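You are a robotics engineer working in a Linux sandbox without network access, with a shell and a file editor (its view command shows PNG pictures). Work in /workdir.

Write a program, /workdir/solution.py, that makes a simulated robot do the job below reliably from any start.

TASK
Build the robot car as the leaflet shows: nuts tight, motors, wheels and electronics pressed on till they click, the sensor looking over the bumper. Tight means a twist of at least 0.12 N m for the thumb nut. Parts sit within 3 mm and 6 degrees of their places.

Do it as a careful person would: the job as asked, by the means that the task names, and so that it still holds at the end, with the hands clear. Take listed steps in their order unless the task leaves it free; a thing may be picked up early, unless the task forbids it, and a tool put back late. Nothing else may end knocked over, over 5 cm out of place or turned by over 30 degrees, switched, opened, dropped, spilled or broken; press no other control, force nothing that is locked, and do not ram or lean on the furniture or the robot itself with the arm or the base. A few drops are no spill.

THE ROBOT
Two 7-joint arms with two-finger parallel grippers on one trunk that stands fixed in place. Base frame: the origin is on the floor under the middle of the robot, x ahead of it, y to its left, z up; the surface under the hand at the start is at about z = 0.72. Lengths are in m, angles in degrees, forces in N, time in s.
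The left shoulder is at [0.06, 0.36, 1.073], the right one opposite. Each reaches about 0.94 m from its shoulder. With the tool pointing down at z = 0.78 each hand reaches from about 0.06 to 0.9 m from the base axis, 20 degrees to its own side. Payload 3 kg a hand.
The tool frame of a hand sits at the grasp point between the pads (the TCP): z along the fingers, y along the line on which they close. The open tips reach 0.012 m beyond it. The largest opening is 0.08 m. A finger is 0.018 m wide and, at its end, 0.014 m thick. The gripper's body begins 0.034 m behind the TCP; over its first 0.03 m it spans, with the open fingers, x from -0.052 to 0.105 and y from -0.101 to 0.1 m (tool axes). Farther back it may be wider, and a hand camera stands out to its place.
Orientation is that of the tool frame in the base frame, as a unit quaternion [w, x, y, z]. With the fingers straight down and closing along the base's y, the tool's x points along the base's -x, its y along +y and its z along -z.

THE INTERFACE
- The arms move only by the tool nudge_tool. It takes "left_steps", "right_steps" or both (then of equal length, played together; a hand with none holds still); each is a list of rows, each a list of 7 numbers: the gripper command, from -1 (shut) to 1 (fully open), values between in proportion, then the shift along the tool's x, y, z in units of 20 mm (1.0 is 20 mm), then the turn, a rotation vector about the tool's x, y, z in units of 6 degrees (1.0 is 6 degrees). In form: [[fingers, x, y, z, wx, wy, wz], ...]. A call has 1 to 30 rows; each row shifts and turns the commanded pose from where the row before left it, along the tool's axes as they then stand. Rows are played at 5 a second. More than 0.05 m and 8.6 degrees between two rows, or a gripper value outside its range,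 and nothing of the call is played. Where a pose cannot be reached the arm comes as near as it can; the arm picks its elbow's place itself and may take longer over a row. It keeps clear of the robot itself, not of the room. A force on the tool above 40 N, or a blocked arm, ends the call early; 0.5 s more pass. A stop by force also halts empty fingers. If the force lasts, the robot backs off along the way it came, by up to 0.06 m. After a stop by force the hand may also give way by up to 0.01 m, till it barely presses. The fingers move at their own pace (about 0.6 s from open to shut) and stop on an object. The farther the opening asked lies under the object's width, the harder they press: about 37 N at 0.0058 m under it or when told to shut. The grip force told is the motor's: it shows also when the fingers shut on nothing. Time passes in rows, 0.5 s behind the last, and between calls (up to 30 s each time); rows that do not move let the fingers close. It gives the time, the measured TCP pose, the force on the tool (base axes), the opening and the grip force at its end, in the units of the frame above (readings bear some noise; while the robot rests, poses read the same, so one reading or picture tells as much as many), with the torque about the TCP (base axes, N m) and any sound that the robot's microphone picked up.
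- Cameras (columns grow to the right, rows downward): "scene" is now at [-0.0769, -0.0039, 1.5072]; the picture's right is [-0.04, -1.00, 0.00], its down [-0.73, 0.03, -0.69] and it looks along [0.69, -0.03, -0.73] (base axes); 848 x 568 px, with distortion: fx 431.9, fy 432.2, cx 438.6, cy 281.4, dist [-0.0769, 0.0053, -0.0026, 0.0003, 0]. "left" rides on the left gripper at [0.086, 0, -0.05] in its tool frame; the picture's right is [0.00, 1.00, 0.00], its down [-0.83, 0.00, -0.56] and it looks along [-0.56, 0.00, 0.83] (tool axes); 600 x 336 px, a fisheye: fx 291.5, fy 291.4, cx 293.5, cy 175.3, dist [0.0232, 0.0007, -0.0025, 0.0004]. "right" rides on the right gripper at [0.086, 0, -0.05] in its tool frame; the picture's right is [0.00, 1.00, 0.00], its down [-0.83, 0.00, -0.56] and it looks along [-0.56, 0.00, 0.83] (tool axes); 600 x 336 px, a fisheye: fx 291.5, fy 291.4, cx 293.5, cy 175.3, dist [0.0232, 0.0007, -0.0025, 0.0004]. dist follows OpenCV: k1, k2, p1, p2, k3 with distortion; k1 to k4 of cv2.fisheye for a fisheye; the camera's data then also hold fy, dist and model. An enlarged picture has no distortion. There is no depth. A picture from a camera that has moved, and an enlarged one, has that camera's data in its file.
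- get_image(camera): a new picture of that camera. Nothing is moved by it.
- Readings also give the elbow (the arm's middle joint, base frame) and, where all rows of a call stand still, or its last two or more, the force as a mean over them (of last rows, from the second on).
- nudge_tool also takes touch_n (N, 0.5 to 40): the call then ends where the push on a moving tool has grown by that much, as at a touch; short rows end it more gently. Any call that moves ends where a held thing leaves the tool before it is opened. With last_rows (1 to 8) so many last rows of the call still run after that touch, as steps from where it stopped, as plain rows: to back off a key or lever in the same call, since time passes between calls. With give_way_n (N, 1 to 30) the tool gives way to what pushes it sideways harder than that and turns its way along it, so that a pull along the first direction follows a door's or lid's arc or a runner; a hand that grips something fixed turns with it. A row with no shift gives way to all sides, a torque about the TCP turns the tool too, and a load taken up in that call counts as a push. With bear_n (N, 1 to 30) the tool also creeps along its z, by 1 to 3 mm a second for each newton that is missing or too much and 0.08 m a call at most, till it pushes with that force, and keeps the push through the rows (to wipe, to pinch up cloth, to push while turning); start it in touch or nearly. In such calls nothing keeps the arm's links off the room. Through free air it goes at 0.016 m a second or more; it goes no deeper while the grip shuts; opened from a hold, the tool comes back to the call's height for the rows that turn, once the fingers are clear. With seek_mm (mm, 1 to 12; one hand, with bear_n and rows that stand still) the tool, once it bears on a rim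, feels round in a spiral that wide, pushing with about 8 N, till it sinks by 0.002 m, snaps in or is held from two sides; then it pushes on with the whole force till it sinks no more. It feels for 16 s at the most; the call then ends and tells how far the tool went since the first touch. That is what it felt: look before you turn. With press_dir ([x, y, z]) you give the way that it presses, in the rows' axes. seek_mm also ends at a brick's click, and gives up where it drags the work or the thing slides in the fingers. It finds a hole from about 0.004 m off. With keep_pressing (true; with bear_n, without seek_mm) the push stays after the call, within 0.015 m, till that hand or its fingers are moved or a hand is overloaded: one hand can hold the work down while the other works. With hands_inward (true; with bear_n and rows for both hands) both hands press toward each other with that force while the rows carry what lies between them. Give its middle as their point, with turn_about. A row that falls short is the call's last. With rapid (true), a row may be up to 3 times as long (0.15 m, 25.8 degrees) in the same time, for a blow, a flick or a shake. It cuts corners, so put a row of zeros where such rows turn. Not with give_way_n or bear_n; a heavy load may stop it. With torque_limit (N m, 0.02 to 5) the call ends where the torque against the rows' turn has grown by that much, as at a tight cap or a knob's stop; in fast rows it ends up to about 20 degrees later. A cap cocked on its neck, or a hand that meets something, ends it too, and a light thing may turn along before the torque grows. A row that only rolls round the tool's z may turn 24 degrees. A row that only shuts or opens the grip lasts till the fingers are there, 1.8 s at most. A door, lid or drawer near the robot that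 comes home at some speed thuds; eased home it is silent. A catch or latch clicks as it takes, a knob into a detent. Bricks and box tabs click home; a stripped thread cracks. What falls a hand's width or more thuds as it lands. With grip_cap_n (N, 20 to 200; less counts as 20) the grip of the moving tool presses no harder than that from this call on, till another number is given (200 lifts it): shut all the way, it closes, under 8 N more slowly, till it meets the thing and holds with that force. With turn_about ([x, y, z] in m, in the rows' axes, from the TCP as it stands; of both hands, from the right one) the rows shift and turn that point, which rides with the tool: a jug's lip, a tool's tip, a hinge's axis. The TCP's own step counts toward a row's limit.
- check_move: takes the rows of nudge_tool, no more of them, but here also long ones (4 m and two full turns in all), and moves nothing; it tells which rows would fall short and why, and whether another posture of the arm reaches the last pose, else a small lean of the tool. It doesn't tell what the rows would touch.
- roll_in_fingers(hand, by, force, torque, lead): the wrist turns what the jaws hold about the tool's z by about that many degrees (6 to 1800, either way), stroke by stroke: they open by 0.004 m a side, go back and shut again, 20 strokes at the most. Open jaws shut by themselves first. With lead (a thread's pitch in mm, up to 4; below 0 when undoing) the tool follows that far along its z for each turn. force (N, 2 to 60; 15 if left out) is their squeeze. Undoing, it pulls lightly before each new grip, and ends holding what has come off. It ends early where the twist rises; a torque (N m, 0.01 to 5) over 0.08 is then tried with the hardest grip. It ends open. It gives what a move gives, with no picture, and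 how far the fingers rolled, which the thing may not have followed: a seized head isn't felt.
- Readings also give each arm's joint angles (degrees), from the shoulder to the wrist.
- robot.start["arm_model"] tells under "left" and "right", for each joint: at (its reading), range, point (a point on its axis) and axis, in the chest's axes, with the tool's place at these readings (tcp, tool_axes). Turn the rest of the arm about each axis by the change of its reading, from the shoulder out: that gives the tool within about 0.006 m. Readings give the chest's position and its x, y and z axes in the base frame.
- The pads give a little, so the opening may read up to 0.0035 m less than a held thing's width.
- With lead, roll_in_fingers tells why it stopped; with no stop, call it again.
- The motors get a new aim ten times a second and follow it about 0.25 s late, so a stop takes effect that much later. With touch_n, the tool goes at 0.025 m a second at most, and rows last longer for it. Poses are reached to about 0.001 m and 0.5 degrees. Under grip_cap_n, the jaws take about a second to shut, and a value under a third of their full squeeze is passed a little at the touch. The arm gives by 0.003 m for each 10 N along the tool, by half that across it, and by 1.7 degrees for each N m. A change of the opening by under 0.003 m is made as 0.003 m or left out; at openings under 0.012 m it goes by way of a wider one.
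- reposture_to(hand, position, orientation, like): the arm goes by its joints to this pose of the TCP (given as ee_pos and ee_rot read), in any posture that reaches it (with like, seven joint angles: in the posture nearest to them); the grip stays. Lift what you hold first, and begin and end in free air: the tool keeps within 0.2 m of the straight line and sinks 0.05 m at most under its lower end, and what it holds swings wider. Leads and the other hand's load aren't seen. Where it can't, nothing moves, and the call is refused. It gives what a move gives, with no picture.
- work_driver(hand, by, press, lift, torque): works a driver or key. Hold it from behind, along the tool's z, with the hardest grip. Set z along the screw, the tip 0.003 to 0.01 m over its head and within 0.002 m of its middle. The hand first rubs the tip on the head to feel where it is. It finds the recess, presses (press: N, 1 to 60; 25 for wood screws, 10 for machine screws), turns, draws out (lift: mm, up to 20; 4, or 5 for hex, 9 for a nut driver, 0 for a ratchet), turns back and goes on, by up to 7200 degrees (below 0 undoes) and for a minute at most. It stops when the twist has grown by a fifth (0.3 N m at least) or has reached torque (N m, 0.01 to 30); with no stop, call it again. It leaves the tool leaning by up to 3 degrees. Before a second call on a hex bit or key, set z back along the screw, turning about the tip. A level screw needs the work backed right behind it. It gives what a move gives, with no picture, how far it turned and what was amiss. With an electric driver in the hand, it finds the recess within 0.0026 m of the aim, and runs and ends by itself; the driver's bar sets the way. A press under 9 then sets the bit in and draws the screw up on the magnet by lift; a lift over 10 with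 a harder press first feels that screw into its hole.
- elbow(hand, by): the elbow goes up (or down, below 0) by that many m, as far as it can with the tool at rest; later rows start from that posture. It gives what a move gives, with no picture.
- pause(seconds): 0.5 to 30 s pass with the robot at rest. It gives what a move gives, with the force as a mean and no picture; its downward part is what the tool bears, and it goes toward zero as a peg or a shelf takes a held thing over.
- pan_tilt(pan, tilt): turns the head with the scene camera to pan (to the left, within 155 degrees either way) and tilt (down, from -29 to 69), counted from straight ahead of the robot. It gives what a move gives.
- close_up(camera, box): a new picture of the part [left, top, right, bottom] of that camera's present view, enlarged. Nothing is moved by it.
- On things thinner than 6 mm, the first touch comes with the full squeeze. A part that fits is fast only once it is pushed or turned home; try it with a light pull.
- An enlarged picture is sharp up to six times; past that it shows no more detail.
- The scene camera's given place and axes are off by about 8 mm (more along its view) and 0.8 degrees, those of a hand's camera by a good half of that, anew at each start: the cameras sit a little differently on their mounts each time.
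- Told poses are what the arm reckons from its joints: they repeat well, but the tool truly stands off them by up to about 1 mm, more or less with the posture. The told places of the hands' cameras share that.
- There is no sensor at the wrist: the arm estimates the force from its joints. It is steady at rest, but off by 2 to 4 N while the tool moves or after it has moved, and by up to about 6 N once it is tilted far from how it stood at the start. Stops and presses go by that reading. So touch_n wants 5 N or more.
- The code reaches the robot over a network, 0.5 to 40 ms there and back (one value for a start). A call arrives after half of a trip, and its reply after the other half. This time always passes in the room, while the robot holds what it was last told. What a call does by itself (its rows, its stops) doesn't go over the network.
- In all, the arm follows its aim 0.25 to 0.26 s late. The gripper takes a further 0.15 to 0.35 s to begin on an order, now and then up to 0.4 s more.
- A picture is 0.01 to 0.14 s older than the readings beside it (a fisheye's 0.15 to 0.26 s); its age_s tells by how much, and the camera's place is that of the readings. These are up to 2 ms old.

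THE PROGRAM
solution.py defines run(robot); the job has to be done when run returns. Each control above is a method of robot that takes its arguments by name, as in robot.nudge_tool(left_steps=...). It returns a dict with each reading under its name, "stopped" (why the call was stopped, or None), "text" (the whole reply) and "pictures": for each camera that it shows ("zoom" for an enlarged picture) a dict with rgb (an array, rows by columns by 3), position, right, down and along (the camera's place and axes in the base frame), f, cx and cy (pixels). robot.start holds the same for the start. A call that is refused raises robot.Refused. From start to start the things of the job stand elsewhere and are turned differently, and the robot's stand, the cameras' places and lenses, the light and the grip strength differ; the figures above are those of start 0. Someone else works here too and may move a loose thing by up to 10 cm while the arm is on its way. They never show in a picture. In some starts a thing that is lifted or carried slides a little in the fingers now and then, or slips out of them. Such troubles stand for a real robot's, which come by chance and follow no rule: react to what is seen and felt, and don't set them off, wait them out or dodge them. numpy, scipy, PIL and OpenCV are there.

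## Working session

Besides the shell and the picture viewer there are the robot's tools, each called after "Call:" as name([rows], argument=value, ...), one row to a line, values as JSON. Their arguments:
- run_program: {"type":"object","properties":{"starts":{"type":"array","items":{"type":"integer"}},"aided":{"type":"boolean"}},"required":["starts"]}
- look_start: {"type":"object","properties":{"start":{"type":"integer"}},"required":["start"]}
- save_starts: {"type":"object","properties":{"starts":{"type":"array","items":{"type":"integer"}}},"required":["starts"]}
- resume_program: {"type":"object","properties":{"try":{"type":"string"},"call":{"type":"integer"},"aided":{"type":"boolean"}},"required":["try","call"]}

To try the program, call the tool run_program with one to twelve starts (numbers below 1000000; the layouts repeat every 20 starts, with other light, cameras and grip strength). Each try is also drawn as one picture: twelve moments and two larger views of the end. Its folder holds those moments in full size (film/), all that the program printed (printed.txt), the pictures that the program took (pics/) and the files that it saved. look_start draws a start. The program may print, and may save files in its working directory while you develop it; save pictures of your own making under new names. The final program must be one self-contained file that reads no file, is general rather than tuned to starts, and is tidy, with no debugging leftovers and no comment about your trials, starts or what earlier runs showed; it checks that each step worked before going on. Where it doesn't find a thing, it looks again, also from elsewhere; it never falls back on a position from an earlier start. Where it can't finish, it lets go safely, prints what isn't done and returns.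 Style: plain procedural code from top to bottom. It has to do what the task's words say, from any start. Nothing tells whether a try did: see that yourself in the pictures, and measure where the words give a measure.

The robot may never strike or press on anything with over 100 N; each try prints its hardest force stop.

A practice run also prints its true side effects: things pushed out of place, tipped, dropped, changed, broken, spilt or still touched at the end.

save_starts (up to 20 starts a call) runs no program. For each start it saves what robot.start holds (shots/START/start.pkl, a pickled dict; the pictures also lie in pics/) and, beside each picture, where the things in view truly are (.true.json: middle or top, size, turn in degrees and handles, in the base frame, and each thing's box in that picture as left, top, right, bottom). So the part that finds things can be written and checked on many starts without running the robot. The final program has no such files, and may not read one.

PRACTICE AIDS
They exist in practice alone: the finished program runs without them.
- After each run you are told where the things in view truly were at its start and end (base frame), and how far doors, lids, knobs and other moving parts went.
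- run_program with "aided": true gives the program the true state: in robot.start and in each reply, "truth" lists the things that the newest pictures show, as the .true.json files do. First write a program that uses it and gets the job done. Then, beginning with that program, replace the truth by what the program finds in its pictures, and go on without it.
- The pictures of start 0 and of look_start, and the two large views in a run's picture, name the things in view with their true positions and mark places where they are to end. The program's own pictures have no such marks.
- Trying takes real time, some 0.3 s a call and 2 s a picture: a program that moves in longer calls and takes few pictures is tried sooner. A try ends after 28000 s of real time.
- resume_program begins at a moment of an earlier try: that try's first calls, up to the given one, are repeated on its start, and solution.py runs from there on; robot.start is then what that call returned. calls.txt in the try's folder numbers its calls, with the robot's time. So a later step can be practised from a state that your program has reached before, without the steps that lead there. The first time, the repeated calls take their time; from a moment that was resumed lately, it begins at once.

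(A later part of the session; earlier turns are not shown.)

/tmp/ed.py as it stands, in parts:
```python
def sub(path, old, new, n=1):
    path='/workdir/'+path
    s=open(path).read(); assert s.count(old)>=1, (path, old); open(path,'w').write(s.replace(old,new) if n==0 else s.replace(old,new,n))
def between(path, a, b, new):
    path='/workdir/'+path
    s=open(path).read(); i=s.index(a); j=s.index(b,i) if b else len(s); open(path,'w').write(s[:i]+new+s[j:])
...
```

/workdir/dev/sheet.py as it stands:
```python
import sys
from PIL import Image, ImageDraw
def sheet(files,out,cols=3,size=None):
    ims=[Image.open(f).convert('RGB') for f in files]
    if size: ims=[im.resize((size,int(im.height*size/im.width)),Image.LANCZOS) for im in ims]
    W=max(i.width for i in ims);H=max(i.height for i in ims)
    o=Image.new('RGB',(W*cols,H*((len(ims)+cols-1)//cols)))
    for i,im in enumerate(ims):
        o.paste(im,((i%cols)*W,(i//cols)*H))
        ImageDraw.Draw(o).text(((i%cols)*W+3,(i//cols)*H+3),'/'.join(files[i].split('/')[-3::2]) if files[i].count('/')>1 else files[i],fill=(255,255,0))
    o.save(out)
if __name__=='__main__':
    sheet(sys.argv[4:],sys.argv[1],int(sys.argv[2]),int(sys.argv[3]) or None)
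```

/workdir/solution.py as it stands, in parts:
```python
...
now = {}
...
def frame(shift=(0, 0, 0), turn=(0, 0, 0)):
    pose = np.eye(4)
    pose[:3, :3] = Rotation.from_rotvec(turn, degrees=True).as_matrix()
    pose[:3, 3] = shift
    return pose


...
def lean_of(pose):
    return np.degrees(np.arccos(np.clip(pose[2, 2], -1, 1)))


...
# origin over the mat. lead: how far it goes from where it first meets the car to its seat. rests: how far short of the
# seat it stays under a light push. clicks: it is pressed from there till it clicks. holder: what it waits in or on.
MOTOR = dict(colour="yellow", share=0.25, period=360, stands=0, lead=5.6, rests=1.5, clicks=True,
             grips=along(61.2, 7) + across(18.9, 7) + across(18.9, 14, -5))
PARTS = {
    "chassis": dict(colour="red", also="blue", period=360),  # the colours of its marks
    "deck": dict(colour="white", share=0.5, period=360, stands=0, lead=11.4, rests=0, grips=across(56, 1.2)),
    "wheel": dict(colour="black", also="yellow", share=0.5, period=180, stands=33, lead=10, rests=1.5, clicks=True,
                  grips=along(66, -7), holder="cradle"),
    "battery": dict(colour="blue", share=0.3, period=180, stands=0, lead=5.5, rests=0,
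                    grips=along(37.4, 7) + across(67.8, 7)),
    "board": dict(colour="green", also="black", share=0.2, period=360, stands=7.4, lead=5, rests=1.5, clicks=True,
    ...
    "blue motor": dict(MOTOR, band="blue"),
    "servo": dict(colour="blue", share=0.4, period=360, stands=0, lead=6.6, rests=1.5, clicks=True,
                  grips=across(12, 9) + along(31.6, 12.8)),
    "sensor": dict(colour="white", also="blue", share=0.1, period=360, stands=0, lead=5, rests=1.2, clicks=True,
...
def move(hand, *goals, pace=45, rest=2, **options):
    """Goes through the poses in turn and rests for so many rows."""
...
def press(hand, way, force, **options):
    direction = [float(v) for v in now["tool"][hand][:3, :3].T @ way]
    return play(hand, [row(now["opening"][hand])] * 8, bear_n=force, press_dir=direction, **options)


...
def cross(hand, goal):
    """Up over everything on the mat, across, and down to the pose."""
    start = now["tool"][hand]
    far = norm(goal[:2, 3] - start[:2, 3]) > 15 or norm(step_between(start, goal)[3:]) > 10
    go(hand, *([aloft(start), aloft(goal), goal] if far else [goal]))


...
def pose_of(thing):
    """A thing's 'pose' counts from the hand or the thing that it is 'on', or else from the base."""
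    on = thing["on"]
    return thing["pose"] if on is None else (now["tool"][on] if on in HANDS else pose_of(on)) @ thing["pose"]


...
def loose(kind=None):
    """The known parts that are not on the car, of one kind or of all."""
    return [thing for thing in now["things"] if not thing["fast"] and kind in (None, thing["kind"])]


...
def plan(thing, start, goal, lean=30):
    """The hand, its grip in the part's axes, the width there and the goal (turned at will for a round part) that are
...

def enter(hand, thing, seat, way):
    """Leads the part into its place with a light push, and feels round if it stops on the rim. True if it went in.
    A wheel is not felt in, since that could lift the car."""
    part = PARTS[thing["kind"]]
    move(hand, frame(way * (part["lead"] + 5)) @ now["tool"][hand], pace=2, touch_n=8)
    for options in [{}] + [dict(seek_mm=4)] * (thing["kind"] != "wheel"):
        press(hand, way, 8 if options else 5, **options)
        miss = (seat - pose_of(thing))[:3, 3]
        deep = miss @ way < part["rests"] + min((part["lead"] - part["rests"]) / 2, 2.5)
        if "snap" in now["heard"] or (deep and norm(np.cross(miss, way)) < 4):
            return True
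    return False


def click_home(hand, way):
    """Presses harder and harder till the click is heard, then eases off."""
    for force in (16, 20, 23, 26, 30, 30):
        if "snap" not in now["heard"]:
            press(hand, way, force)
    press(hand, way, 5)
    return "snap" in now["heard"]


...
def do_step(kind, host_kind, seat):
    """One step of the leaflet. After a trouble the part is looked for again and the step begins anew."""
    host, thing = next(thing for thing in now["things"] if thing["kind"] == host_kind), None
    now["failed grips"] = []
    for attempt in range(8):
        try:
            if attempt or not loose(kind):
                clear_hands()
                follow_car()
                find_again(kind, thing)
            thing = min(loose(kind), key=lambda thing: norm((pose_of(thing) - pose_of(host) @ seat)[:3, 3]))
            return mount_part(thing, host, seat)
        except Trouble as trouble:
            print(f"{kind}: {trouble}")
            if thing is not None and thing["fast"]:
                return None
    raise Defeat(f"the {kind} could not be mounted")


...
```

```bash
cd /workdir; cat src/e_plan.py; cat dev/tp.py; cat /tmp/ed.py
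```

```text
# ---------------------------------------------------------------- choosing a grip

def gap(shape, pose, other, where):
    """Roughly how far apart two shapes are, up to 8 mm; below 0 where they overlap."""
    least = 8.0
    if norm(apply(pose, shape["middle"]) - apply(where, other["middle"])) < shape["radius"] + other["radius"] + least:
        for first, second, relative in ((shape, other, inv(where) @ pose), (other, shape, inv(pose) @ where)):
            points = apply(relative, first["points"])
            for planes, corners in zip(second["solids"], second["corners"]):
                near = points[((points > corners.min(0) - least) & (points < corners.max(0) + least)).all(1)]
                least = (near @ planes[:, :3].T + planes[:, 3]).max(1).min(initial=least)
    return least


def obstacles(thing):
    """All but that thing, as (shape, pose)."""
    return [(SHAPES[other["kind"]], pose_of(other)) for other in now["things"] if other is not thing] + now["holders"]


def has_room(thing, pose, grip, opening):
    """Whether the open hand, on its way down to that grip on the thing in that pose, is clear of the floor, the leaflet
    behind the mat and all things. A grip that has failed counts as having no room."""
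    tool, others = pose @ grip, obstacles(thing) + [(SHAPES[thing["kind"]], pose)]
    points = apply(tool, hand_points(opening))
    x, _, z = apply(inv(now["mat"]), points).T
    leaflet = LEAFLET_FOOT + LEAFLET_SLOPE * (z + MAT_OVER_TABLE)
    pieces = (piece for distance in range(0, 45, 9) for piece in hand_shapes(backed(tool, distance), opening))
    return (min((points[:, 2] - floor_at(points, 3)).min(), (leaflet - x).min()) > 0.8
            and all(norm(step_between(tool, failed) * (3, 3, 3, 1, 1, 1)) > 25 for failed in now["failed grips"])
            and all(gap(*piece, *other) > 0.8 for piece in pieces for other in others))


def room_round(thing, shift, others):
    """How far the shifted thing is from the nearest of those shapes."""
    return min(gap(SHAPES[thing["kind"]], frame(shift) @ pose_of(thing), *other[:2]) for other in others)


def way_out(thing):
    """The least level shift after which a held part can be lifted without catching on anything, or None."""
    others, grip = blockers(thing), inv(thing["pose"])
    least = min(room_round(thing, 0, others), 1) - 0.5

    def rises(shift):
        return all(room_round(thing, shift + UP * height, others) > 2 for height in range(3, 45, 3))

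    shifts = [] if rises(0) else np.vstack([level(circle(0, 0, 1), 0) * distance for distance in (4, 8, 16, 24)])
    return next((shift for shift in shifts if rises(shift) and room_round(thing, shift / 2, others) > least
                 and has_room(thing, frame(shift) @ pose_of(thing), grip, thing["width"] + 5)), None)


def grip_pose(grip, tilt, rolled=0, bite=4):
    """The tool's pose in the part's axes. The part lies rolled about the line on which the fingers close, the tool is
    tilted about that line, and its lowest corner reaches under it by the bite."""
    x, tip, facing, _ = grip
    height = 12 * np.cos(np.radians(tilt)) + 8.75 * abs(np.sin(np.radians(tilt))) - bite
    return frame((x, 0, tip + 4), UP * facing) @ about("y", rolled) @ frame(UP * height) @ DOWN @ about("y", tilt)


def strain(hand, tool, swing=0):
    """How awkward that pose is for the arm, if the tool also has to roll so far either way."""
    if not all(reachable(hand, tool @ about("z", angle)) for angle in {-swing, 0, swing}):
        return np.inf
    tip_across, wrist_across = ((now["shoulder"][hand] - at)[1] * SIDE[hand] for at in (tool[:3, 3], wrist_of(tool)))
    return (0.25 * max(stretch(hand, tool) - 660, 0) + 2 * max(-wrist_bend(hand, tool), 0)
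            + 0.03 * abs(twist(hand, tool)[0]) + 0.01 * tip_across + 0.5 * max(wrist_across - 560, 0))


def plan(thing, start, goal, lean=30):
    """The hand, its grip in the part's axes, the width there and the goal (turned at will for a round part) that are
    easiest to reach and leave room for the fingers at both ends; None if there are none."""
    part, screwing, options, rooms = PARTS[thing["kind"]], thing["kind"] == "nut", [], {}
    tilts = () if lean_of(start) > 8 else (0,) if screwing else range(-lean, lean + 1, 5)
    for hand, tilt in itertools.product(HANDS, tilts):
        poses = {grip: grip_pose(grip, tilt) for grip in part["grips"]}
        taking = {grip: strain(hand, start @ pose) for grip, pose in poses.items()}
        putting = {grip: strain(hand, goal @ pose, SWING * screwing) for grip, pose in poses.items()
                   if not (screwing and grip[2] % 180)}
        options += [(taking[here] + putting[there] + abs(tilt) + abs(here[0]) + 3 * here[1], hand, tilt, here, there)
                    for here in taking for there in putting if here == there or part["period"] == 1]
    for _, hand, tilt, here, there in sorted(option for option in options if option[0] < np.inf):
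        for key, where, spare in (((0, here, tilt), start, 10), ((1, there, tilt), goal, 5)):
            if key not in rooms:
                rooms[key] = has_room(thing, where, grip_pose(*key[1:]), here[3] + spare)
        if rooms[0, here, tilt] and rooms[1, there, tilt]:
            return hand, grip_pose(here, tilt), here[3], goal @ about("z", there[2] - here[2])
    return None


def pinches(kind):
    """All grips on a part that may have fallen, each with the axes that it is given in. The last two close along the
    part's upright."""
    shape, spins = SHAPES[kind], range(0, 360, 15) if kind == "wheel" else (0,)
    endwise = [(frame(shape["middle"] * UP, (90, 0, 0)), grip) for grip in across(2 * shape["middle"][2], -4)]
    usual = [(about("y", spin), grip) for spin in spins for grip in PARTS[kind]["grips"]]
    return usual + endwise * (kind in ("nut", "spacer", "bumper", "red motor", "blue motor"))


def releases(kind, facing, grip, width):
    """Ways to let go of a part on the mat, turned about the line on which the fingers close, as (cost, the part's lean
    and height). It is best left about upright, else about flat on a side, and with the least fall."""
    hand = apply(grip, hand_points(width + 10))
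    for side, off in itertools.product(range(0, 360, 90), range(-20, 21, 10)):
        lean = placed(about("y", side + off) @ inv(facing), 0)
        tilt = 180 - lean_of(lean @ grip)
        if tilt < 56:
            low = apply(lean, SHAPES[kind]["points"])[:, 2].min()
            fall = max(low + 1.5 - apply(lean, hand)[:, 2].min(), 0)
            yield 1.5 * lean_of(upright(kind, lean)) + 0.5 * abs(off) + 3 * fall + 0.3 * tilt, lifted(lean, fall - low)


def pinch_options(kind, start, aside, deepest):
    """All ways to take the part from that pose and leave it as near upright as can be, as (cost, the hand, its grip in
    the part's axes, the width there, the part's lean and height when it is let go). The pads stand aside from the usual
    place by that share of the way to the part's end."""
    points = SHAPES[kind]["points"]
    lowest = apply(start, points)[:, 2].min()
    for axes, grip in pinches(kind):
        facing = axes @ about("z", grip[2])
        x, y, z = (start @ facing)[2, :3]
        turn = np.degrees(np.arctan2(x, z))
        way = (facing @ about("y", turn))[:3, 0]
        shifted = frame(way * aside * np.ptp(points @ way) / 2) @ axes
        bite = min(apply(start @ shifted, (grip[0], 0, grip[1] + 4))[2] - lowest - 1.5, deepest)
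        for tilt in range(-55, 56, 5) if abs(y) < 0.6 and bite > 0.9 else ():
            pose = shifted @ grip_pose(grip, tilt, turn, bite)
            cost, end = min(releases(kind, facing, pose, grip[3]), key=lambda release: release[0])
            cost += 0.3 * abs(tilt) + 50 * abs(y) + grip[1]
            yield from ((cost + strain(hand, start @ pose), hand, pose, grip[3], end) for hand in HANDS)


def rightings(thing, start):
    """Those of the options for which there is room: the best and usual grips first, then shallow and lopsided ones."""
    for aside, deepest in itertools.product((0, 0.55, -0.55), (4, 1)):
        options = sorted(pinch_options(thing["kind"], start, aside, deepest), key=lambda option: option[0])
        for cost, hand, grip, width, end in options:
            if cost < np.inf and has_room(thing, start, grip, width + 10):
                yield hand, grip, width, end


def free_spots(hand, thing, grip, width, end):
    """Poses on the mat, with that lean and height, in which the hand can leave the part; the roomiest, nearest and
    easiest first."""
    heights, options = skyline(thing), []
    crowding = cv2.GaussianBlur(heights, (0, 0), 15)
    for point, heading in itertools.product(mat_grid(25), range(0, 360, 30)):
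        spot = frame(point, UP * heading) @ end
        if not heights[tuple(cells(apply(spot, SHAPES[thing["kind"]]["points"][::3])).T)].any():
            far = norm(point - pose_of(thing)[:3, 3])
            options.append((2 * crowding[tuple(cells(point))] + far / 30 + strain(hand, spot @ grip), spot))
    for cost, spot in sorted(options, key=lambda option: option[0])[:200]:
        if cost < np.inf and has_room(thing, spot, grip, width + 10):
            yield spot


def needs_rolling(kind, pose):
    """The bumper is too long to be taken by its ends, so no grip can turn it off its side."""
    return kind == "bumper" and lean_of(upright(kind, pose)) > 45


def plan_relay(thing, goal):
    """A hand, a grip, its width and a pose on the mat that bring the part a step nearer to where it can be mounted;
    None if there are none."""
    kind, lean = thing["kind"], lean_of(thing["pose"])

    def better(pose):
        return lean_of(upright(kind, pose)) < max(lean - 55, 25)

    for hand, grip, width, end in itertools.islice(rightings(thing, thing["pose"]), 10):
        rolling = needs_rolling(kind, end)
        for spot in itertools.islice(free_spots(hand, thing, grip, 64 if rolling else width, end), 30):
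            if rolling or (plan(thing, spot, goal, 15) if lean <= 8 else
                           better(spot) or better(next(rightings(thing, spot), [spot])[-1])):
                return hand, grip, width, spot
    return None


def plan_shove(thing):
    """For a part that the fingers cannot get round: a hand, the pose in which its shut fingertips stand behind the
    part, and the shift by which they push it to a roomier place."""
    pose, others, crowding = thing["pose"], obstacles(thing), cv2.GaussianBlur(skyline(thing), (0, 0), 15)
    points, shares = apply(pose, SHAPES[thing["kind"]]["points"]), np.linspace(0, 1, 8)
    foot, least = np.r_[points[:, :2].mean(0), points[:, 2].min()], min(room_round(thing, 0, others), 2) - 0.7
    tips, options = (2, 0.75 * np.ptp(points[:, 2])), []
    for angle, distance in itertools.product(range(0, 360, 15), (35, 60, 85)):
        way = about("z", angle)[:3, 0]
        shift, behind = way * distance, frame(foot + way * (((points - foot) @ way).min() - 19), UP * angle)
        on_mat = floor_at(points + shift, -10).min() == mat_height()
        if on_mat and all(room_round(thing, shift * share, others) > least for share in shares):
            for hand, tip, facing, tilt in itertools.product(HANDS, tips, range(0, 360, 90), range(-40, 41, 20)):
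                tool = behind @ grip_pose((0, tip, facing, 0), tilt)
                cost = max(strain(hand, tool), strain(hand, frame(shift) @ tool)) + abs(tilt) / 4 + distance / 10
                options.append((cost + 2 * tip + 3 * crowding[tuple(cells(foot + shift))], hand, tool, shift))
    for cost, hand, tool, shift in sorted(options, key=lambda option: option[0]):
        if cost < np.inf and all(has_room(thing, frame(shift * share) @ pose, inv(pose) @ tool, 0) for share in shares):
            return hand, tool, shift
    raise Trouble(f"no hand can bring the {thing['kind']} to its place")


# ---------------------------------------------------------------- choosing a way

def mat_grid(step):
    """Points on the mat, well inside its edges."""
    xs, ys = (np.arange(low + 40, high - 39, step) for low, high in (MAT[:2], MAT[2:]))
    return apply(now["mat"], level(list(itertools.product(xs, ys)), 0))


def cells(points):
    """The rows and columns of those points in a map of 3 mm cells round the mat's middle."""
    return np.clip((points[..., :2] - now["mat"][:2, 3]) / 3 + 160.5, 0, 319).astype(np.int32)


def skyline(thing):
    """A map of how far all but that thing stands over the mat, with 12 mm to spare. Only the free mat is 0."""
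    def patch(points):
        return cv2.fillConvexPoly(np.zeros((320, 320), np.float32), cv2.convexHull(cells(points)[:, ::-1].copy()), 1)

    heights = 1 - patch(apply(now["mat"], level(outline(*MAT), 0)))
    for shape, pose in obstacles(thing):
        for corners in shape["corners"]:
            points = apply(pose, corners)
            heights = np.maximum(heights, patch(points) * np.float32(points[:, 2].max() - mat_height()))
    return cv2.dilate(heights, cv2.getStructuringElement(cv2.MORPH_ELLIPSE, (9, 9)))


def carry(hand, thing, goal):
    """Brings a held part to that pose. The way is low and over as few things as can be, so that a fall does little
    harm."""
    heights, start, end = skyline(thing), now["tool"][hand], goal @ inv(thing["pose"])
    part = apply(thing["pose"], SHAPES[thing["kind"]]["points"])
    body = np.r_[part, hand_points(thing["width"])]
    rim = apply(placed(end, 0), part[::len(part) // 40 + 1])

    def cost(via):
        legs = [np.linspace(pose[:3, 3], via, int(norm((via - pose[:3, 3])[:2]) / 5) + 1) for pose in (start, end)]
        under = heights[tuple(cells(np.vstack(legs)[:, None] + rim).T)].max(0)
        return (1 + 4 * (under > 0) + under / 20).sum()

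    def height_for(tool):
        points = apply(tool, body)
        rise = max((heights[tuple(cells(points).T)] + 8 - points[:, 2]).max(),
                   OVER_LOOSE_PARTS - points[:len(part), 2].min())
        return tool[2, 3] + mat_height() + rise

    vias = (placed(end, np.r_[point[:2], end[2, 3]]) for point in sorted([end[:3, 3], *mat_grid(15)], key=cost))
    via = next((via for via in vias if strain(hand, via) <= strain(hand, end) + 10), end)
    poses = [start] + line(hand, start, via, 12) + line(hand, via, end, 12)
    levels = np.maximum.accumulate([max(height_for(pose), start[2, 3]) for pose in poses + [end]])[1:]
    go(hand, *[placed(pose, np.r_[pose[:2, 3], z]) for pose, z in zip(poses, levels)], end, pace=15)
exec(open('/workdir/dev/tv.py').read())
now['shoulder']={'left':np.array([60,360,1073.]),'right':np.array([60,-360,1073.])}
LAY=[(531,-60)]*3+[(531,40)]+[(581,-10)]*3+[(581,-160),(631,-60)]+[(631,-110)]*3+[(631,-10),(681,-60),(681,40),(681,-10),(681,-160)]+[(731,-110)]*3
def nm(r):
    h,g,w,goal=r; tilt=np.degrees(np.arcsin(g[2,0])); return f"{h[0]}{np.degrees(np.arctan2(-g[0,1],g[1,1])):.0f}"+(f"/{tilt:.0f}" if abs(tilt)>1 else '')
def setup(c):
    C=frame((*c,768)); now['failed grips']=[]; now['mat']=C@frame((-24.5,0,-28))
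    now['things']=[dict(kind='chassis',pose=C,on=None,fast=True)]+[dict(kind=k,pose=p,on=None,fast=False) for k,p in kit(C[:3,3])]
    now['holders']=[(SHAPES[PARTS[t['kind']]['holder']],t['pose']) for t in now['things'] if 'holder' in PARTS[t['kind']]]
def upto(k):
    for i,(kind,hk,seat) in enumerate(STEPS):
        host=next(t for t in now['things'] if t['kind']==hk)
        th=min(loose(kind),key=lambda t:norm((pose_of(t)-pose_of(host)@seat)[:3,3]))
        if i==k: return th,pose_of(host)@seat
        th.update(on=host,pose=seat,fast=True)
def route(th,goal):
    s=''
    for _ in range(5):
        r=plan(th,th['pose'],goal)
        if r: return s+nm(r)
        try: h,g,w,spot=plan_relay(th,goal)
        except Trouble: return s+'NONE'
        sp=upright(th['kind'],spot); P=apply(spot,SHAPES[th['kind']]['points'])
        s+=f"RELAY({h[0]} lean{lean_of(th['pose']):.0f}>{lean_of(sp):.0f} tool{180-lean_of(th['pose']@g):.0f}>{180-lean_of(spot@g):.0f} fall{P[:,2].min()-mat_height():.0f} at{v6(inv(CAR())@spot)[:2].round().astype(int)}) "
        if lean_of(sp)<25 or 65<lean_of(sp)<115: ax=np.cross(sp[:3,2],UP); sp=stepped(sp,np.r_[0,0,0,ax/(norm(ax)+1e-9)*(lean_of(sp)-90*(lean_of(sp)>45))])
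        th['pose']=lifted(sp,mat_height()-apply(sp,SHAPES[th['kind']]['points'])[:,2].min())
    return s+'LOOP'
if __name__=='__main__':
  for c in sorted(set(LAY)):
    t0=time.time(); s=str(c)
    for k in range(19):
        setup(c); th,goal=upto(k); s+=f" {th['kind'][:3]}:"+route(th,goal)
    print(s,f'{time.time()-t0:.0f}s',flush=True)
def sub(path, old, new, n=1):
    path='/workdir/'+path
    s=open(path).read(); assert s.count(old)>=1, (path, old); open(path,'w').write(s.replace(old,new) if n==0 else s.replace(old,new,n))
def between(path, a, b, new):
    path='/workdir/'+path
    s=open(path).read(); i=s.index(a); j=s.index(b,i) if b else len(s); open(path,'w').write(s[:i]+new+s[j:])
A,Z,B,C,D,P,H,G=['src/%s.py'%n for n in 'a_shapes a_zparts b_vision c_robot d_find e_plan f_handle g_run'.split()]
```

```bash
cd /workdir; cat src/c_robot.py; cat dev/mk.sh dev/last.sh; ls; ls /tmp/b* | head
```

```text
# ---------------------------------------------------------------- moving and taking pictures

def remember(reply):
    """Keeps a reply's readings."""
    for hand in HANDS:
        if hand + "_ee_pos" in reply:
            w, x, y, z = reply[hand + "_ee_rot"]
            turn = Rotation.from_quat([x, y, z, w]).as_rotvec(degrees=True)
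            now["tool"][hand] = frame(np.array(reply[hand + "_ee_pos"]) * 1000, turn)
            now["width"][hand] = reply[hand + "_width"] * 1000
            now["joints"][hand] = np.array(reply[hand + "_joint angles"])
    now["heard"] += str(reply.get("heard", ""))
    return reply


def call(control, **arguments):
    return remember(getattr(now["robot"], control)(**arguments))


def wrist_of(tool):
    return apply(tool, (0, 0, -207))


def stretch(hand, pose):
    """The distance from the shoulder to the wrist for this pose of the tool."""
    arm = wrist_of(pose) - now["shoulder"][hand]
    ahead = arm @ pose[:3, 2]
    return np.hypot(np.sqrt(arm @ arm - ahead ** 2) - 88, ahead)


def twist(hand, pose):
    """How far the last joint stands from the middle of its range, and the tool's heading counted without wrapping."""
    arm = wrist_of(pose) - now["shoulder"][hand]
    middle = np.degrees(np.arctan2(arm[1], arm[0])) - 45 * SIDE[hand]
    heading = np.degrees(np.arctan2(-pose[0, 1] - pose[1, 0], pose[1, 1] - pose[0, 0]))
    off = (heading - middle + 180) % 360 - 180
    return off, middle + off


def wrist_bend(hand, pose):
    """How far the tool bends down from the line of the forearm. Below 0 the wrist soon meets a stop."""
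    arm, length = wrist_of(pose) - now["shoulder"][hand], stretch(hand, pose)
    forearm = np.arctan2(-arm[2], norm(arm[:2])) + np.arccos((length ** 2 + 393 ** 2 - 326 ** 2) / (2 * 393 * length))
    return np.degrees(np.arctan2(-pose[2, 2], pose[:2, 2] @ arm[:2] / norm(arm[:2])) - forearm) - 12


def reachable(hand, pose):
    return 230 < stretch(hand, pose) < 712 and abs(twist(hand, pose)[0]) < 155


def row(opening, step=np.zeros(6)):
    return [float(v) for v in (opening / 40 - 1, *(step[:3] / 20), *(step[3:] / 6))]


def roll(opening, angle):
    return row(opening, np.r_[np.zeros(5), angle])


def held_by(hand):
    return next((thing for thing in now["things"] if thing["on"] == hand), None)


def line(hand, start, goal, pace):
    """Poses along a straight line, with the wrist turning the way that keeps it off its stop."""
    ends = []
    for pose in (start, goal):
        heading = twist(hand, pose)[1]
        ends.append(np.r_[pose[:3, 3], turn_of(pose @ inv(about("z", heading) @ DOWN)), heading])
    span = ends[1] - ends[0]
    count = int(max(norm(span[:3]) / pace, (norm(span[3:6]) + abs(span[6])) / 8)) + 1
    return [frame(at[:3], at[3:6]) @ about("z", at[6]) @ DOWN for at in np.linspace(*ends, count + 1)[1:]]


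def backed(tool, distance):
    """The tool drawn up along its pads."""
    way = UP - tool[:3, 1] * tool[2, 1]
    return frame(way / norm(way) * distance) @ tool


def within_reach(hand, pose):
    """The pose, shifted level if it is too near or too far for the arm."""
    while not 250 < stretch(hand, pose) < 700:
        inward = (now["shoulder"][hand] - pose[:3, 3]) * (0.02, 0.02, 0)
        pose = frame(inward * np.sign(stretch(hand, pose) - 500)) @ pose
    return pose


def play(hand, rows, **options):
    for first in range(0, len(rows), 30):
        reply = call("nudge_tool", **{hand + "_steps": rows[first:first + 30]}, **options)
        thing = held_by(hand)
        if thing is not None and now["width"][hand] < thing["width"] - 4:
            thing.update(on=None, pose=pose_of(thing))
            raise Trouble(f"the {thing['kind']} slipped out of the fingers")
        if reply["stopped"]:
            break
    return reply


def move(hand, *goals, pace=45, rest=2, **options):
    """Goes through the poses in turn and rests for so many rows."""
    poses = [now["tool"][hand]]
    for goal in goals:
        poses += line(hand, poses[-1], goal, pace)
    steps = [step_between(np.eye(4), inv(a) @ b) for a, b in zip(poses, poses[1:])] + [np.zeros(6)] * rest
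    return play(hand, [row(now["opening"][hand], step) for step in steps], **options)


def settle(hand, goal):
    """Goes to the pose as exactly as the arm can."""
    for _ in range(4):
        miss = np.abs(step_between(now["tool"][hand], goal))
        if miss[:3].max() < 0.55 and miss[3:].max() < 0.35:
            break
        move(hand, goal)
    return norm(step_between(now["tool"][hand], goal)[:3]) < 2


def press(hand, way, force, **options):
    direction = [float(v) for v in now["tool"][hand][:3, :3].T @ way]
    return play(hand, [row(now["opening"][hand])] * 8, bear_n=force, press_dir=direction, **options)


def withdraw(hand):
    move(hand, backed(now["tool"][hand], 42), pace=10)


def set_opening(hand, opening):
    now["opening"][hand] = min(opening, 80)
    play(hand, [row(now["opening"][hand])] * 3)


def go(hand, *goals, pace=45):
    """A move through free air."""
    reply = move(hand, *goals, pace=pace)
    if reply["stopped"] or norm(now["tool"][hand][:3, 3] - goals[-1][:3, 3]) > 12:
        raise Trouble(f"the {hand} hand did not get through: {reply['stopped'] or 'out of reach'}")


def mat_height():
    return now["mat"][2, 3]


def aloft(tool):
    """The tool's pose, raised till the whole hand is over everything on the mat."""
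    return lifted(tool, max(mat_height() + CLEARANCE - apply(tool, hand_points(80))[:, 2].min(), 0))


def cross(hand, goal):
    """Up over everything on the mat, across, and down to the pose."""
    start = now["tool"][hand]
    far = norm(goal[:2, 3] - start[:2, 3]) > 15 or norm(step_between(start, goal)[3:]) > 10
    go(hand, *([aloft(start), aloft(goal), goal] if far else [goal]))


def park(hand):
    """To the hand's own side, out of the head camera's view. The elbow wanders with time and is brought back."""
    spot = placed(DOWN, now["shoulder"][hand] + (340, 130 * SIDE[hand], -40))
    if norm(now["tool"][hand][:3, 3] - spot[:3, 3]) > 20:
        cross(hand, spot)
    posture = now["parked"].setdefault(hand, now["joints"][hand])
    if np.abs(now["joints"][hand] - posture).max() > 12:
        with contextlib.suppress(now["robot"].Refused):
            call("reposture_to", hand=hand, position=(spot[:3, 3] / 1000).tolist(), orientation=[0, 0, 1, 0],
                 like=posture.tolist())


def park_both():
    for hand in HANDS:
        park(hand)


def travel(hand, goal):
    for other in HANDS:
        if other != hand:
            park(other)
    cross(hand, goal)


def fingers(tool, width):
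    return [(SHAPES["finger"], tool @ about("z", angle) @ frame((0, width / 2, 0))) for angle in (0, 180)]


def hand_shapes(tool, width):
    return fingers(tool, width) + [(SHAPES["palm"], tool)]


def hand_points(width):
    return np.vstack([apply(pose, shape["points"]) for shape, pose in hand_shapes(np.eye(4), width)])


def snap(camera, points, margin=8):
    """An enlarged picture of those points."""
    wide = now["wide"][camera]
    eye = camera_pose(wide) if camera == "scene" else now["tool"][camera] @ now["lens"][camera]
    seen = apply(inv(eye @ now["mount"][camera]), points)
    aside = norm(seen[:, :2], axis=1) + 1e-9
    angle = np.minimum(np.arctan2(aside, seen[:, 2]), 1.2)
    radius = angle if wide.get("model") == "fisheye" else np.tan(angle) * (1 + wide["dist"][0] * angle ** 2)
    pixels = (wide["cx"], wide["cy"]) + wide["f"] * seen[:, :2] * (radius / aside)[:, None]
    size, spare = np.array(wide["rgb"].shape[1::-1]), margin * wide["f"] / norm(seen, axis=1).min()
    low, high = np.clip(pixels.min(0) - spare, 0, size), np.clip(pixels.max(0) + spare, 0, size)
    half = np.maximum((high - low) / 2, 45)
    centre = np.clip((low + high) / 2, half, size - half)
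    reply = call("close_up", camera=camera, box=[int(v) for v in (*(centre - half), *(centre + half))])
    picture = reply["pictures"]["zoom"]
    return view_of(picture, placed(camera_pose(picture), eye[:3, 3]), now["mount"][camera])


def blockers(apart=None):
    return [(SHAPES[thing["kind"]], pose_of(thing), 0.4) for thing in now["things"] if thing is not apart]


def look(hand, points, apart=None, margin=8):
    """A hand's picture of those points, with its fingers and all but one thing noted as what may hide them."""
    own = [(*finger, 0.8) for finger in fingers(now["tool"][hand], now["width"][hand])]
    view = snap(hand, points, margin)
    view["blockers"] = blockers(apart) + own
    return view


def pose_of(thing):
    """A thing's 'pose' counts from the hand or the thing that it is 'on', or else from the base."""
    on = thing["on"]
    return thing["pose"] if on is None else (now["tool"][on] if on in HANDS else pose_of(on)) @ thing["pose"]
#!/bin/bash
# usage: mk.sh 'python statements appended'
cd /workdir; cat src/[a-y]_*.py dev/z_dev.py > solution.py; echo "$1" >> solution.py; python -c "exec(open('solution.py').read())"
#!/bin/bash
# usage: last.sh RUNNUMBER  -> sheet of each try's last-but-one close-up
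cd /workdir; python dev/sheet.py /tmp/s.png ${2:-3} ${3:-420} $(for r in runs/$1_*; do ls $r/pics/*zoom.png | sort -V | tail -2 | head -1; done)
dev
pics
runs
shots
solution.py
src
start0
/tmp/b
/tmp/b.png
/tmp/b.txt
/tmp/battery.png
/tmp/board.png
/tmp/bumper.png

/tmp/bash_jobs.1000:
3916e2dd6d2e
d35ea104bc9els: cannot open directory '/tmp/bash_tool_01a96a9f-8297-41ce-b329-0faf0866c44f': Permission denied
```

```bash
cd /workdir; cat /tmp/b | cut -c1-420; grep -n "STUD_TOP\|^STUDS" src/a_shapes.py | head; grep -n "def kit" -A22 src/d_find.py; grep -n "def loose" -A5 src/*.py; cat dev/z_dev.py | head -80
```

```text
(531, -60) red:r90 blu:r90/5 whe:l-90 whe:r-90 bum:l-90 bat:l-90 spa:l-75 spa:l-75 spa:l-90 spa:l-75 dec:r-0 nut:r120 nut:r60 nut:r90 nut:r75 ser:l-0 boa:r-0 shi:r-0 sen:l180 2s
(531, 40) red:l-90/5 blu:l-90 whe:l-90 whe:r-90 bum:l-90 bat:l-90 spa:l-75 spa:l-60 spa:l-75 spa:l-60 dec:r-0 nut:l-60 nut:l-120 nut:l-75 nut:r90 ser:l-0 boa:r-0 shi:r-0 sen:l180 2s
(581, -160) red:r90 blu:r90/5 whe:l-90 whe:r-90 bum:r90 bat:r90 spa:r75 spa:r75 spa:r90 spa:r90 dec:r-0 nut:r120 nut:r60 nut:r90 nut:r60 ser:r-0 boa:r-0 shi:r-0 sen:r-0 2s
(581, -10) red:l-90/5 blu:r90/5 whe:l-90 whe:r-90 bum:l-90 bat:l-90 spa:l-75 spa:l-60 spa:l-75 spa:l-75 dec:r-0 nut:l-60 nut:r60 nut:l-90 nut:r75 ser:l-0 boa:r-0 shi:r-0 sen:l180 2s
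(631, -110) red:l-90/5 blu:r90/5 whe:l-90 whe:r-90 bum:l-90 bat:l-90 spa:r75 spa:r75 spa:r90 spa:r90 dec:r-0 nut:r120 nut:r60 nut:r90 nut:r60 ser:l-0 boa:r-0 shi:r-0 sen:r-0 2s
(631, -60) red:l-90/5 blu:r90/5 whe:l-90 whe:r-90 bum:l-90 bat:l-90 spa:r90 spa:r90 spa:l-75 spa:l-75 dec:r-0 nut:r120 nut:r60 nut:r90 nut:r75 ser:l-0 boa:r-0 shi:r-0 sen:l180 2s
(631, -10) red:l-90/5 blu:r90/5 whe:l-90 whe:r-90 bum:l-90 bat:l-90 spa:l-75 spa:l-60 spa:l-75 spa:l-60 dec:r-0 nut:l-60 nut:r60 nut:l-75 nut:r75 ser:l-0 boa:r-0 shi:r-0 sen:l180 2s
(681, -160) red:r90/-10 blu:r90/5 whe:l-90 whe:r-90 bum:r90 bat:r90 spa:r75 spa:r75 spa:r75 spa:r75 dec:r-0 nut:r30 nut:r60 nut:r90 nut:r60 ser:r-0 boa:r-0 shi:r-0 sen:r-0 2s
(681, -60) red:l-90/5 blu:r90/5 whe:l-90 whe:r-90 bum:l-90 bat:l-90 spa:r75 spa:r60/-5 spa:l-75 spa:l-75 dec:r-0 nut:r120 nut:r60 nut:r90 nut:r75 ser:l-0 boa:r-0 shi:r-0 sen:l180 2s
(681, -10) red:l-90/5 blu:r90/5 whe:l-90 whe:r-90 bum:l-90 bat:l-90 spa:l-60 spa:l-60/-5 spa:l-75 spa:l-60 dec:r-0 nut:l-60 nut:r60 nut:l-75 nut:r75 ser:l-0 boa:r-0 shi:r-0 sen:l180 3s
(681, 40) red:l-90/5 blu:r90/5 whe:l-90 whe:r-90 bum:l-90 bat:l-90 spa:l-60 spa:l-60 spa:l-60 spa:l-60 dec:r-0 nut:l-60 nut:l-120 nut:l-75 nut:r75 ser:l-0 boa:r-0 shi:l-0 sen:l180 2s
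(731, -110) red:RELAY(l lean0>0 tool15>15 fall0 at[ 30 160]) r90/10 blu:r90/5 whe:l-90/-10 whe:r-90 bum:r90 bat:l-90 spa:r75 spa:r45/-15 spa:r75 spa:r75 dec:r-0 nut:r30 nut:r60 nut:r90 nut:r60 ser:l-0 boa:r-0 shi:r-0 sen:r-0 3s
189:STUDS = [(x, y) for x in (78, -66) for y in (19, -19)]
190:STUD_TOP = 37.4
197:        pieces += [("soft", rod(x, y, [(27.5, 2.5), (35.65, 2.5), (STUD_TOP, 1.4)])),
198:                   ("plain", rod(x, y, [(0, 2.3), (27.5, 2.3)])), mark(circle(x, y, 1.4), STUD_TOP + 0.01)]
src/d_find.py:222:def loose(kind=None):
src/d_find.py-223-    """The known parts that are not on the car, of one kind or of all."""
src/d_find.py-224-    return [thing for thing in now["things"] if not thing["fast"] and kind in (None, thing["kind"])]
src/d_find.py-225-
src/d_find.py-226-
src/d_find.py-227-def missing(kind):


# ======================================================== development hooks (not in the final program)
import os, pickle, time, traceback
np.set_printoptions(precision=2, suppress=True, linewidth=220)
DEV = dict(t=0, calls=0, views=[], step='cal', n=0)
def CAR(): return now['mat'] @ frame((24.5, 0, 28))
def v6(M): return np.r_[M[:3, 3], turn_of(M)]
def name_of(shape): return next((k for k, s in SHAPES.items() if s is shape), 'pads')
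def short(t):
    for a, b in (("the force on the tool changed by as much as was asked; the commanded pose now lies on the row's line, as far along as the tool got", 'touch'), (' (right hand)', ''), (' (left hand)', '')): t = t.replace(a, b)
    return t
import builtins
_log = open('log.txt', 'w') if os.path.basename(os.getcwd()) != 'workdir' else None
def print(*a, **k):
    k.pop('file', None); k.pop('flush', None); builtins.print(*a, file=_log, flush=True, **k)
def call(control, **a):
    r = remember(getattr(now['robot'], control)(**a)); DEV['calls'] += 1; DEV['t'] = r.get('t', DEV.get('t')); DEV['truth'] = r.get('truth') or DEV.get('truth')
    opts = {k: v for k, v in a.items() if not k.endswith('_steps') and k not in ('press_dir', 'camera', 'box', 'hand')}
    extra = [l for l in r['text'].split('\n') if not l.startswith(("stops so far", 't:', 'left_', 'right_', 'chest', 'head pan', 'left joints', 'right joints')) and l.strip()] if control not in ('close_up', 'get_image', 'check_move') else []
    h = a.get('hand') or next((k[:-6] for k in a if k.endswith('_steps')), None)
    if h and control != 'check_move' and (extra or r['stopped'] or (opts and VERBOSE) or VERBOSE > 1):
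        held = next((t for t in now['things'] if t['on'] == h), None) if 'things' in now else None
        rel = step_between(DEV['goal'], pose_of(held)) if held is not None and 'goal' in DEV else v6(inv(CAR()) @ now['tool'][h])[:3]
        print(f"   #{DEV['calls']} {control[:5]} {opts} {rel} F{np.round(r.get(h + '_mean force', r[h + '_ft_force']), 1)} M{r[h + '_moment']} w{now['width'][h]:.1f} g{r[h + '_grasp_force']}", short(' | '.join(extra))[:CUT], flush=True)
    return r
_snap = snap
def snap(camera, points, margin=8):
    v = _snap(camera, points, margin); v['tag'] = f"{DEV['calls']:04d}_{camera[0]}"; v['camera'] = camera; v['fits'] = {}
    if camera in HANDS: v['tool'] = now['tool'][camera].copy(); v['width'] = now['width'][camera]
    DEV['views'].append(v); return v
_fit = fit
def fit(views, shape, *a, **k):
    p = _fit(views, shape, *a, **k)
    for v in views: v.get('fits', {})[name_of(shape)] = (shape, p, v['eye'].copy())
    return p
def flush():
    os.makedirs('ov', exist_ok=True); keep = []
    for v in DEV['views']:
        im = (255 * (v['rgb'] / 255.) ** (1 / 1.2)).astype(np.uint8)
        items = [(s, p) for s, p, e in v['fits'].values()]
        if v['camera'] == 'scene' and len(items) > 1: items = [(SHAPES[t['kind']], pose_of(t)) for t in now['things']]; v['blockers'] = []
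        for s, p in items:
            for x, y in visible_edges(v, s, p, 5)[1]: cv2.circle(im, (int(x * 8), int(y * 8)), 6, (0, 255, 0), -1, cv2.LINE_AA, 3)
        cv2.imwrite(f"ov/{v['tag']}_{DEV['step']}.jpg", im[..., ::-1], [1, 92])
        keep.append({**{k: v.get(k) for k in ('tag', 'camera', 'told', 'eye', 'f', 'centre', 'rgb', 'tool', 'width')}, 'fits': {k: f[1] for k, f in v['fits'].items()}, 'blockers': [(name_of(s), p, g) for s, p, g in v['blockers']]})
    if KEEP and keep: pickle.dump(keep, open(f"ov/views_{DEV['step']}_{keep[0]['tag'][:4]}.pkl", 'wb'))
    DEV['views'] = []
def checkpoint(tag):
    flush(); pickle.dump(dict(now={k: v for k, v in now.items() if k != 'robot'}, calls=DEV['calls']), open(f'state_{tag}.pkl', 'wb'))
    print(f"== state {tag} at call {DEV['calls']} t={DEV.get('t')}", flush=True)
def traced(name, after):
    f = globals()[name]
    def g(*a, **k):
        r = f(*a, **k); after(r, *a, **k); return r
    globals()[name] = g
def agr(n, kind, pose):
    for v in DEV['views'][-n:]: v['fits'][kind] = (SHAPES[kind], pose, None)
    return [round(float(agreement(v, SHAPES[kind], pose)), 2) for v in DEV['views'][-n:]]
def lw(g): return f"facing {np.degrees(np.arctan2(-g[0, 1], g[1, 1])):.0f} tilt {180 - lean_of(g):.0f} at {g[:3, 3].round()}"
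traced('take', lambda r, h, t, g, w: print('  took', t['kind'], h, lw(g), 'stretch %.0f' % stretch(h, now['tool'][h])))
_measure = measure
def measure(hand, thing, *a, **k):
    before = pose_of(thing); n = len(DEV['views'])
    try: r = _measure(hand, thing, *a, **k)
    except Trouble: print('  measure FAILED', thing['kind'], [round(float(agreement(v, *list(v['fits'].values())[-1][:2])), 2) for v in DEV['views'][n:] if v['fits']]); raise
    print('  measure', thing['kind'], step_between(before, r), agr(2, thing['kind'], r)); return r
_measure_held = measure_held
def measure_held(hand, thing, *a, **k):
    before = thing['pose']; r = _measure_held(hand, thing, *a, **k); DEV['views'][-1]['held'] = True
    print('  held', thing['kind'], step_between(before, thing['pose']), agr(1, thing['kind'], thing['pose']), 'w%.1f' % now['width'][hand], '' if r else 'NOT SEEN'); return r
def truth_near(point, r=45):
    T = DEV.get('truth') or []
    return [(t['name'], (np.array(t['centre']) * 1000 - point).round().tolist(), t.get('tilt')) for t in T if 'centre' in t and norm(np.array(t['centre']) * 1000 - point) < r]
_find_lying = find_lying
def find_lying(views, kind, point, reach):
    t0 = time.time(); p = _find_lying(views, kind, point, reach)
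    if p is None: print('  lying', kind, 'NONE at', apply(inv(CAR()), point).round(), truth_near(point, 70), '%.0fs' % (time.time() - t0))
    else:
        m = apply(p, SHAPES[kind]['middle']); print('  lying', kind, 'at', apply(inv(CAR()), m).round(), 'up', p[2, :3], 'lean %.0f' % lean_of(p), agr(3, kind, p), truth_near(m, 15), '%.0fs' % (time.time() - t0))
```

```bash
cd /workdir; dev/last.sh 045; ls runs | tail -8
```

```text
044_start1025
044_start1036
045_start1023
045_start1024
045_start1027
045_start1029
045_start1030
045_start1033
```

View /tmp/s.png

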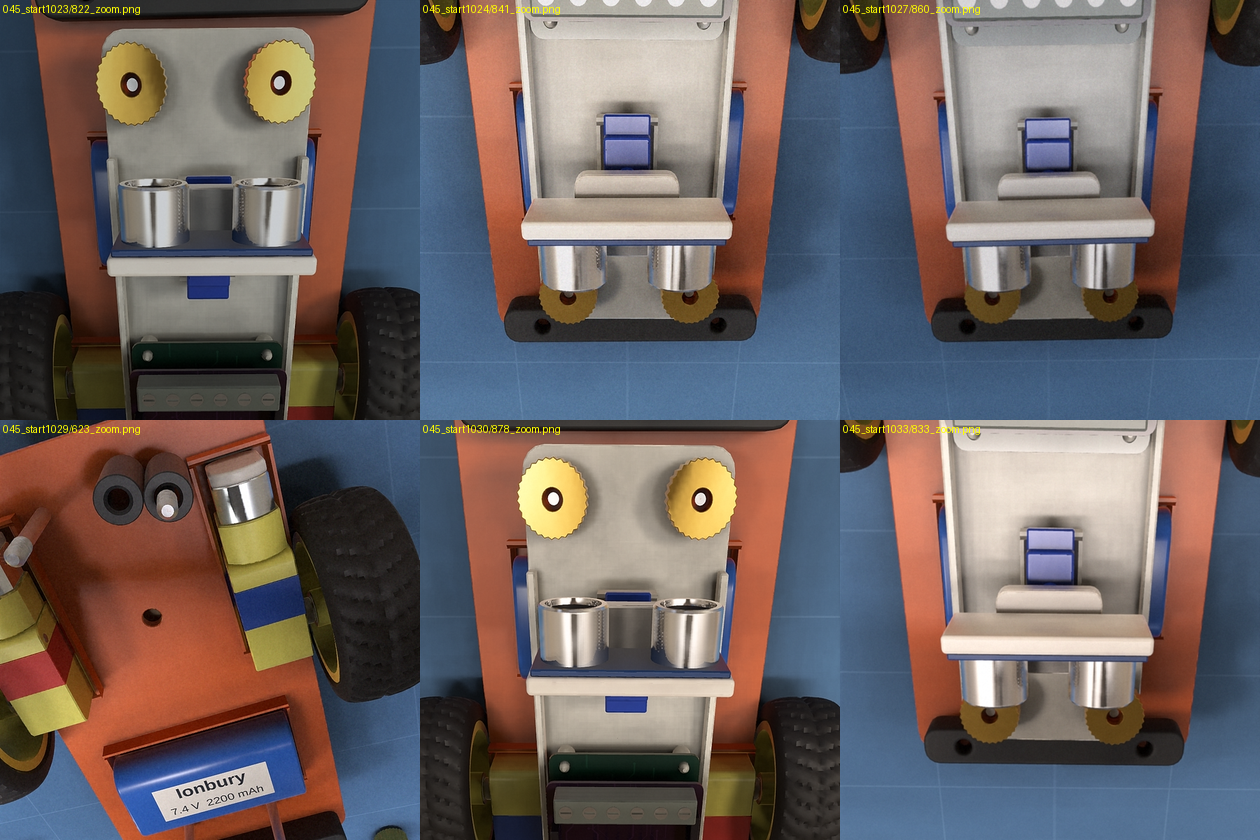

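```bash
cd /workdir; python - <<'EOF'
exec(open('/tmp/ed.py').read())
between(H, 'def enter(', 'def click_home(', '''def enter(hand, thing, seat, way):
    """Leads the part into its place with a light push. True if it went in. On a pocket's rim it feels round; on the tip
    of a pin or a stud it does not, since that drags the car."""
    part = PARTS[thing["kind"]]

    def left():
        return (seat - pose_of(thing))[:3, 3] @ way

    for again in (False, True):
        if again and part.get("pocket"):
            press(hand, way, 8, seek_mm=4)
        elif not again or left() < part["lead"] - 4:
            move(hand, frame(way * (left() + 2)) @ now["tool"][hand], pace=2, touch_n=8)
            press(hand, way, 5)
        deep = left() < part["rests"] + min((part["lead"] - part["rests"]) / 2, 2.5)
        if "snap" in now["heard"] or (deep and norm(np.cross((seat - pose_of(thing))[:3, 3], way)) < 4):
            return True
    return False


''')
sub(Z, '''# seat it stays under a light push. clicks: it is pressed from there till it clicks. holder: what it waits in or on.
MOTOR = dict(colour="yellow", share=0.25, period=360, stands=0, lead=5.6, rests=1.5, clicks=True,
''', '''# seat it stays under a light push. clicks: it is pressed from there till it clicks. pocket: it goes into one, not onto
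# pins. holder: what it waits in or on.
MOTOR = dict(colour="yellow", share=0.25, period=360, stands=0, lead=5.6, rests=1.5, clicks=True, pocket=True,
''')
sub(Z, 'period=180, stands=0, lead=5.5, rests=0,\n', 'period=180, stands=0, lead=5.5, rests=0, pocket=True,\n')
sub(Z, 'lead=6.6, rests=1.5, clicks=True,\n', 'lead=6.6, rests=1.5, clicks=True, pocket=True,\n')
sub(P, '''def pinches(kind):''', '''def handiest(kind, goal):
    """The loose part of that kind that is nearest to the goal and needs the least tilt of the hand."""
    def cost(thing):
        route = plan(thing, thing["pose"], goal)
        return norm((thing["pose"] - goal)[:3, 3]) + (5 * (180 - lean_of(route[1])) if route else 0)

    return min(loose(kind), key=cost)


def pinches(kind):''')
sub(G, '''min(loose(kind), key=lambda thing: norm((pose_of(thing) - pose_of(host) @ seat)[:3, 3]))''', 'handiest(kind, pose_of(host) @ seat)')
sub('dev/tp.py', "min(loose(kind),key=lambda t:norm((pose_of(t)-pose_of(host)@seat)[:3,3]))", "handiest(kind,pose_of(host)@seat)")
EOF
cat dev/tv.py | head -30; cat src/[a-y]_*.py > solution.py; python dev/tp.py > /tmp/b2; diff /tmp/b /tmp/b2 | cut -c1-300
```

```text
import os; os.environ['OMP_NUM_THREADS']='1'; os.environ['OPENBLAS_NUM_THREADS']='1'
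import glob,pickle,time,sys,re
for f in sorted(glob.glob('/workdir/src/[a-y]_*.py')): exec(compile(open(f).read(),f,'exec'))
np.set_printoptions(precision=2,suppress=True,linewidth=200)
def CAR(): return now['mat'] @ frame((24.5, 0, 28))
def v6(M): return np.r_[M[:3,3],turn_of(M)]
def draw(v,items,gain=1.2,gap=4):
    im=(255*(v['rgb']/255.)**(1/gain)).astype(np.uint8)
    for k,(sh,p) in enumerate(items):
        for x,y in visible_edges(v,SHAPES[sh] if isinstance(sh,str) else sh,p,gap)[1]:
            cv2.circle(im,(int(round(x*8)),int(round(y*8))),6,((0,255,0),(255,0,255),(255,255,0),(0,255,255))[k%4],-1,cv2.LINE_AA,3)
    return im
def save(ims,path,cols=3,scale=1):
    ims=[cv2.resize(i,None,fx=scale,fy=scale,interpolation=cv2.INTER_AREA) for i in ims]
    H=max(i.shape[0] for i in ims);W=max(i.shape[1] for i in ims)
    o=np.zeros((H*((len(ims)+cols-1)//cols),W*min(cols,len(ims)),3),np.uint8)
    for k,i in enumerate(ims): o[(k//cols)*H:(k//cols)*H+i.shape[0],(k%cols)*W:(k%cols)*W+i.shape[1]]=i
    cv2.imwrite(path,o[...,::-1])
KIT=[('wheel',(611,208,773),0),('wheel',(611,-328,773),180),('red motor',(612,125,740),0),('blue motor',(612,-245,740),0),('battery',(522,195,740),0),('servo',(448.4,225,740),0),('sensor',(444.7,172,740),90),('bumper',(377,165,740),0),
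 ('spacer',(522,115,740),0),('spacer',(492,70,740),0),('spacer',(462,115,740),0),('spacer',(432,70,740),0),('nut',(385,18,740),0),('nut',(385,-34,740),0),('nut',(385,-86,740),0),('nut',(385,-138,740),0),('deck',(445,-328,740),0),('board',(502,-230,747.4),0),('shield',(402,-230,740),0)]
def kit(C): return [(k,frame(np.array(p)-(531,-60,768)+C,(0,0,a))) for k,p,a in KIT]
def sil(v,sh,p):
    m=np.zeros(v['rgb'].shape[:2],np.uint8)
    for c in sh['corners']: cv2.fillConvexPoly(m,cv2.convexHull(np.round(project(v,apply(p,c))).astype(np.int32)),1)
    return m>0
def load_views(pattern):
    out=[]
    for f in sorted(glob.glob(pattern)):
        for l in pickle.load(open(f,'rb')):
            v=view_of(dict(rgb=l['rgb'],f=l['f'],cx=l['centre'][0],cy=l['centre'][1]),l['told'],np.eye(4))
Still running in the background as job /tmp/bash_jobs.1000/b16cc3e7cd01 (pid 18966).
```

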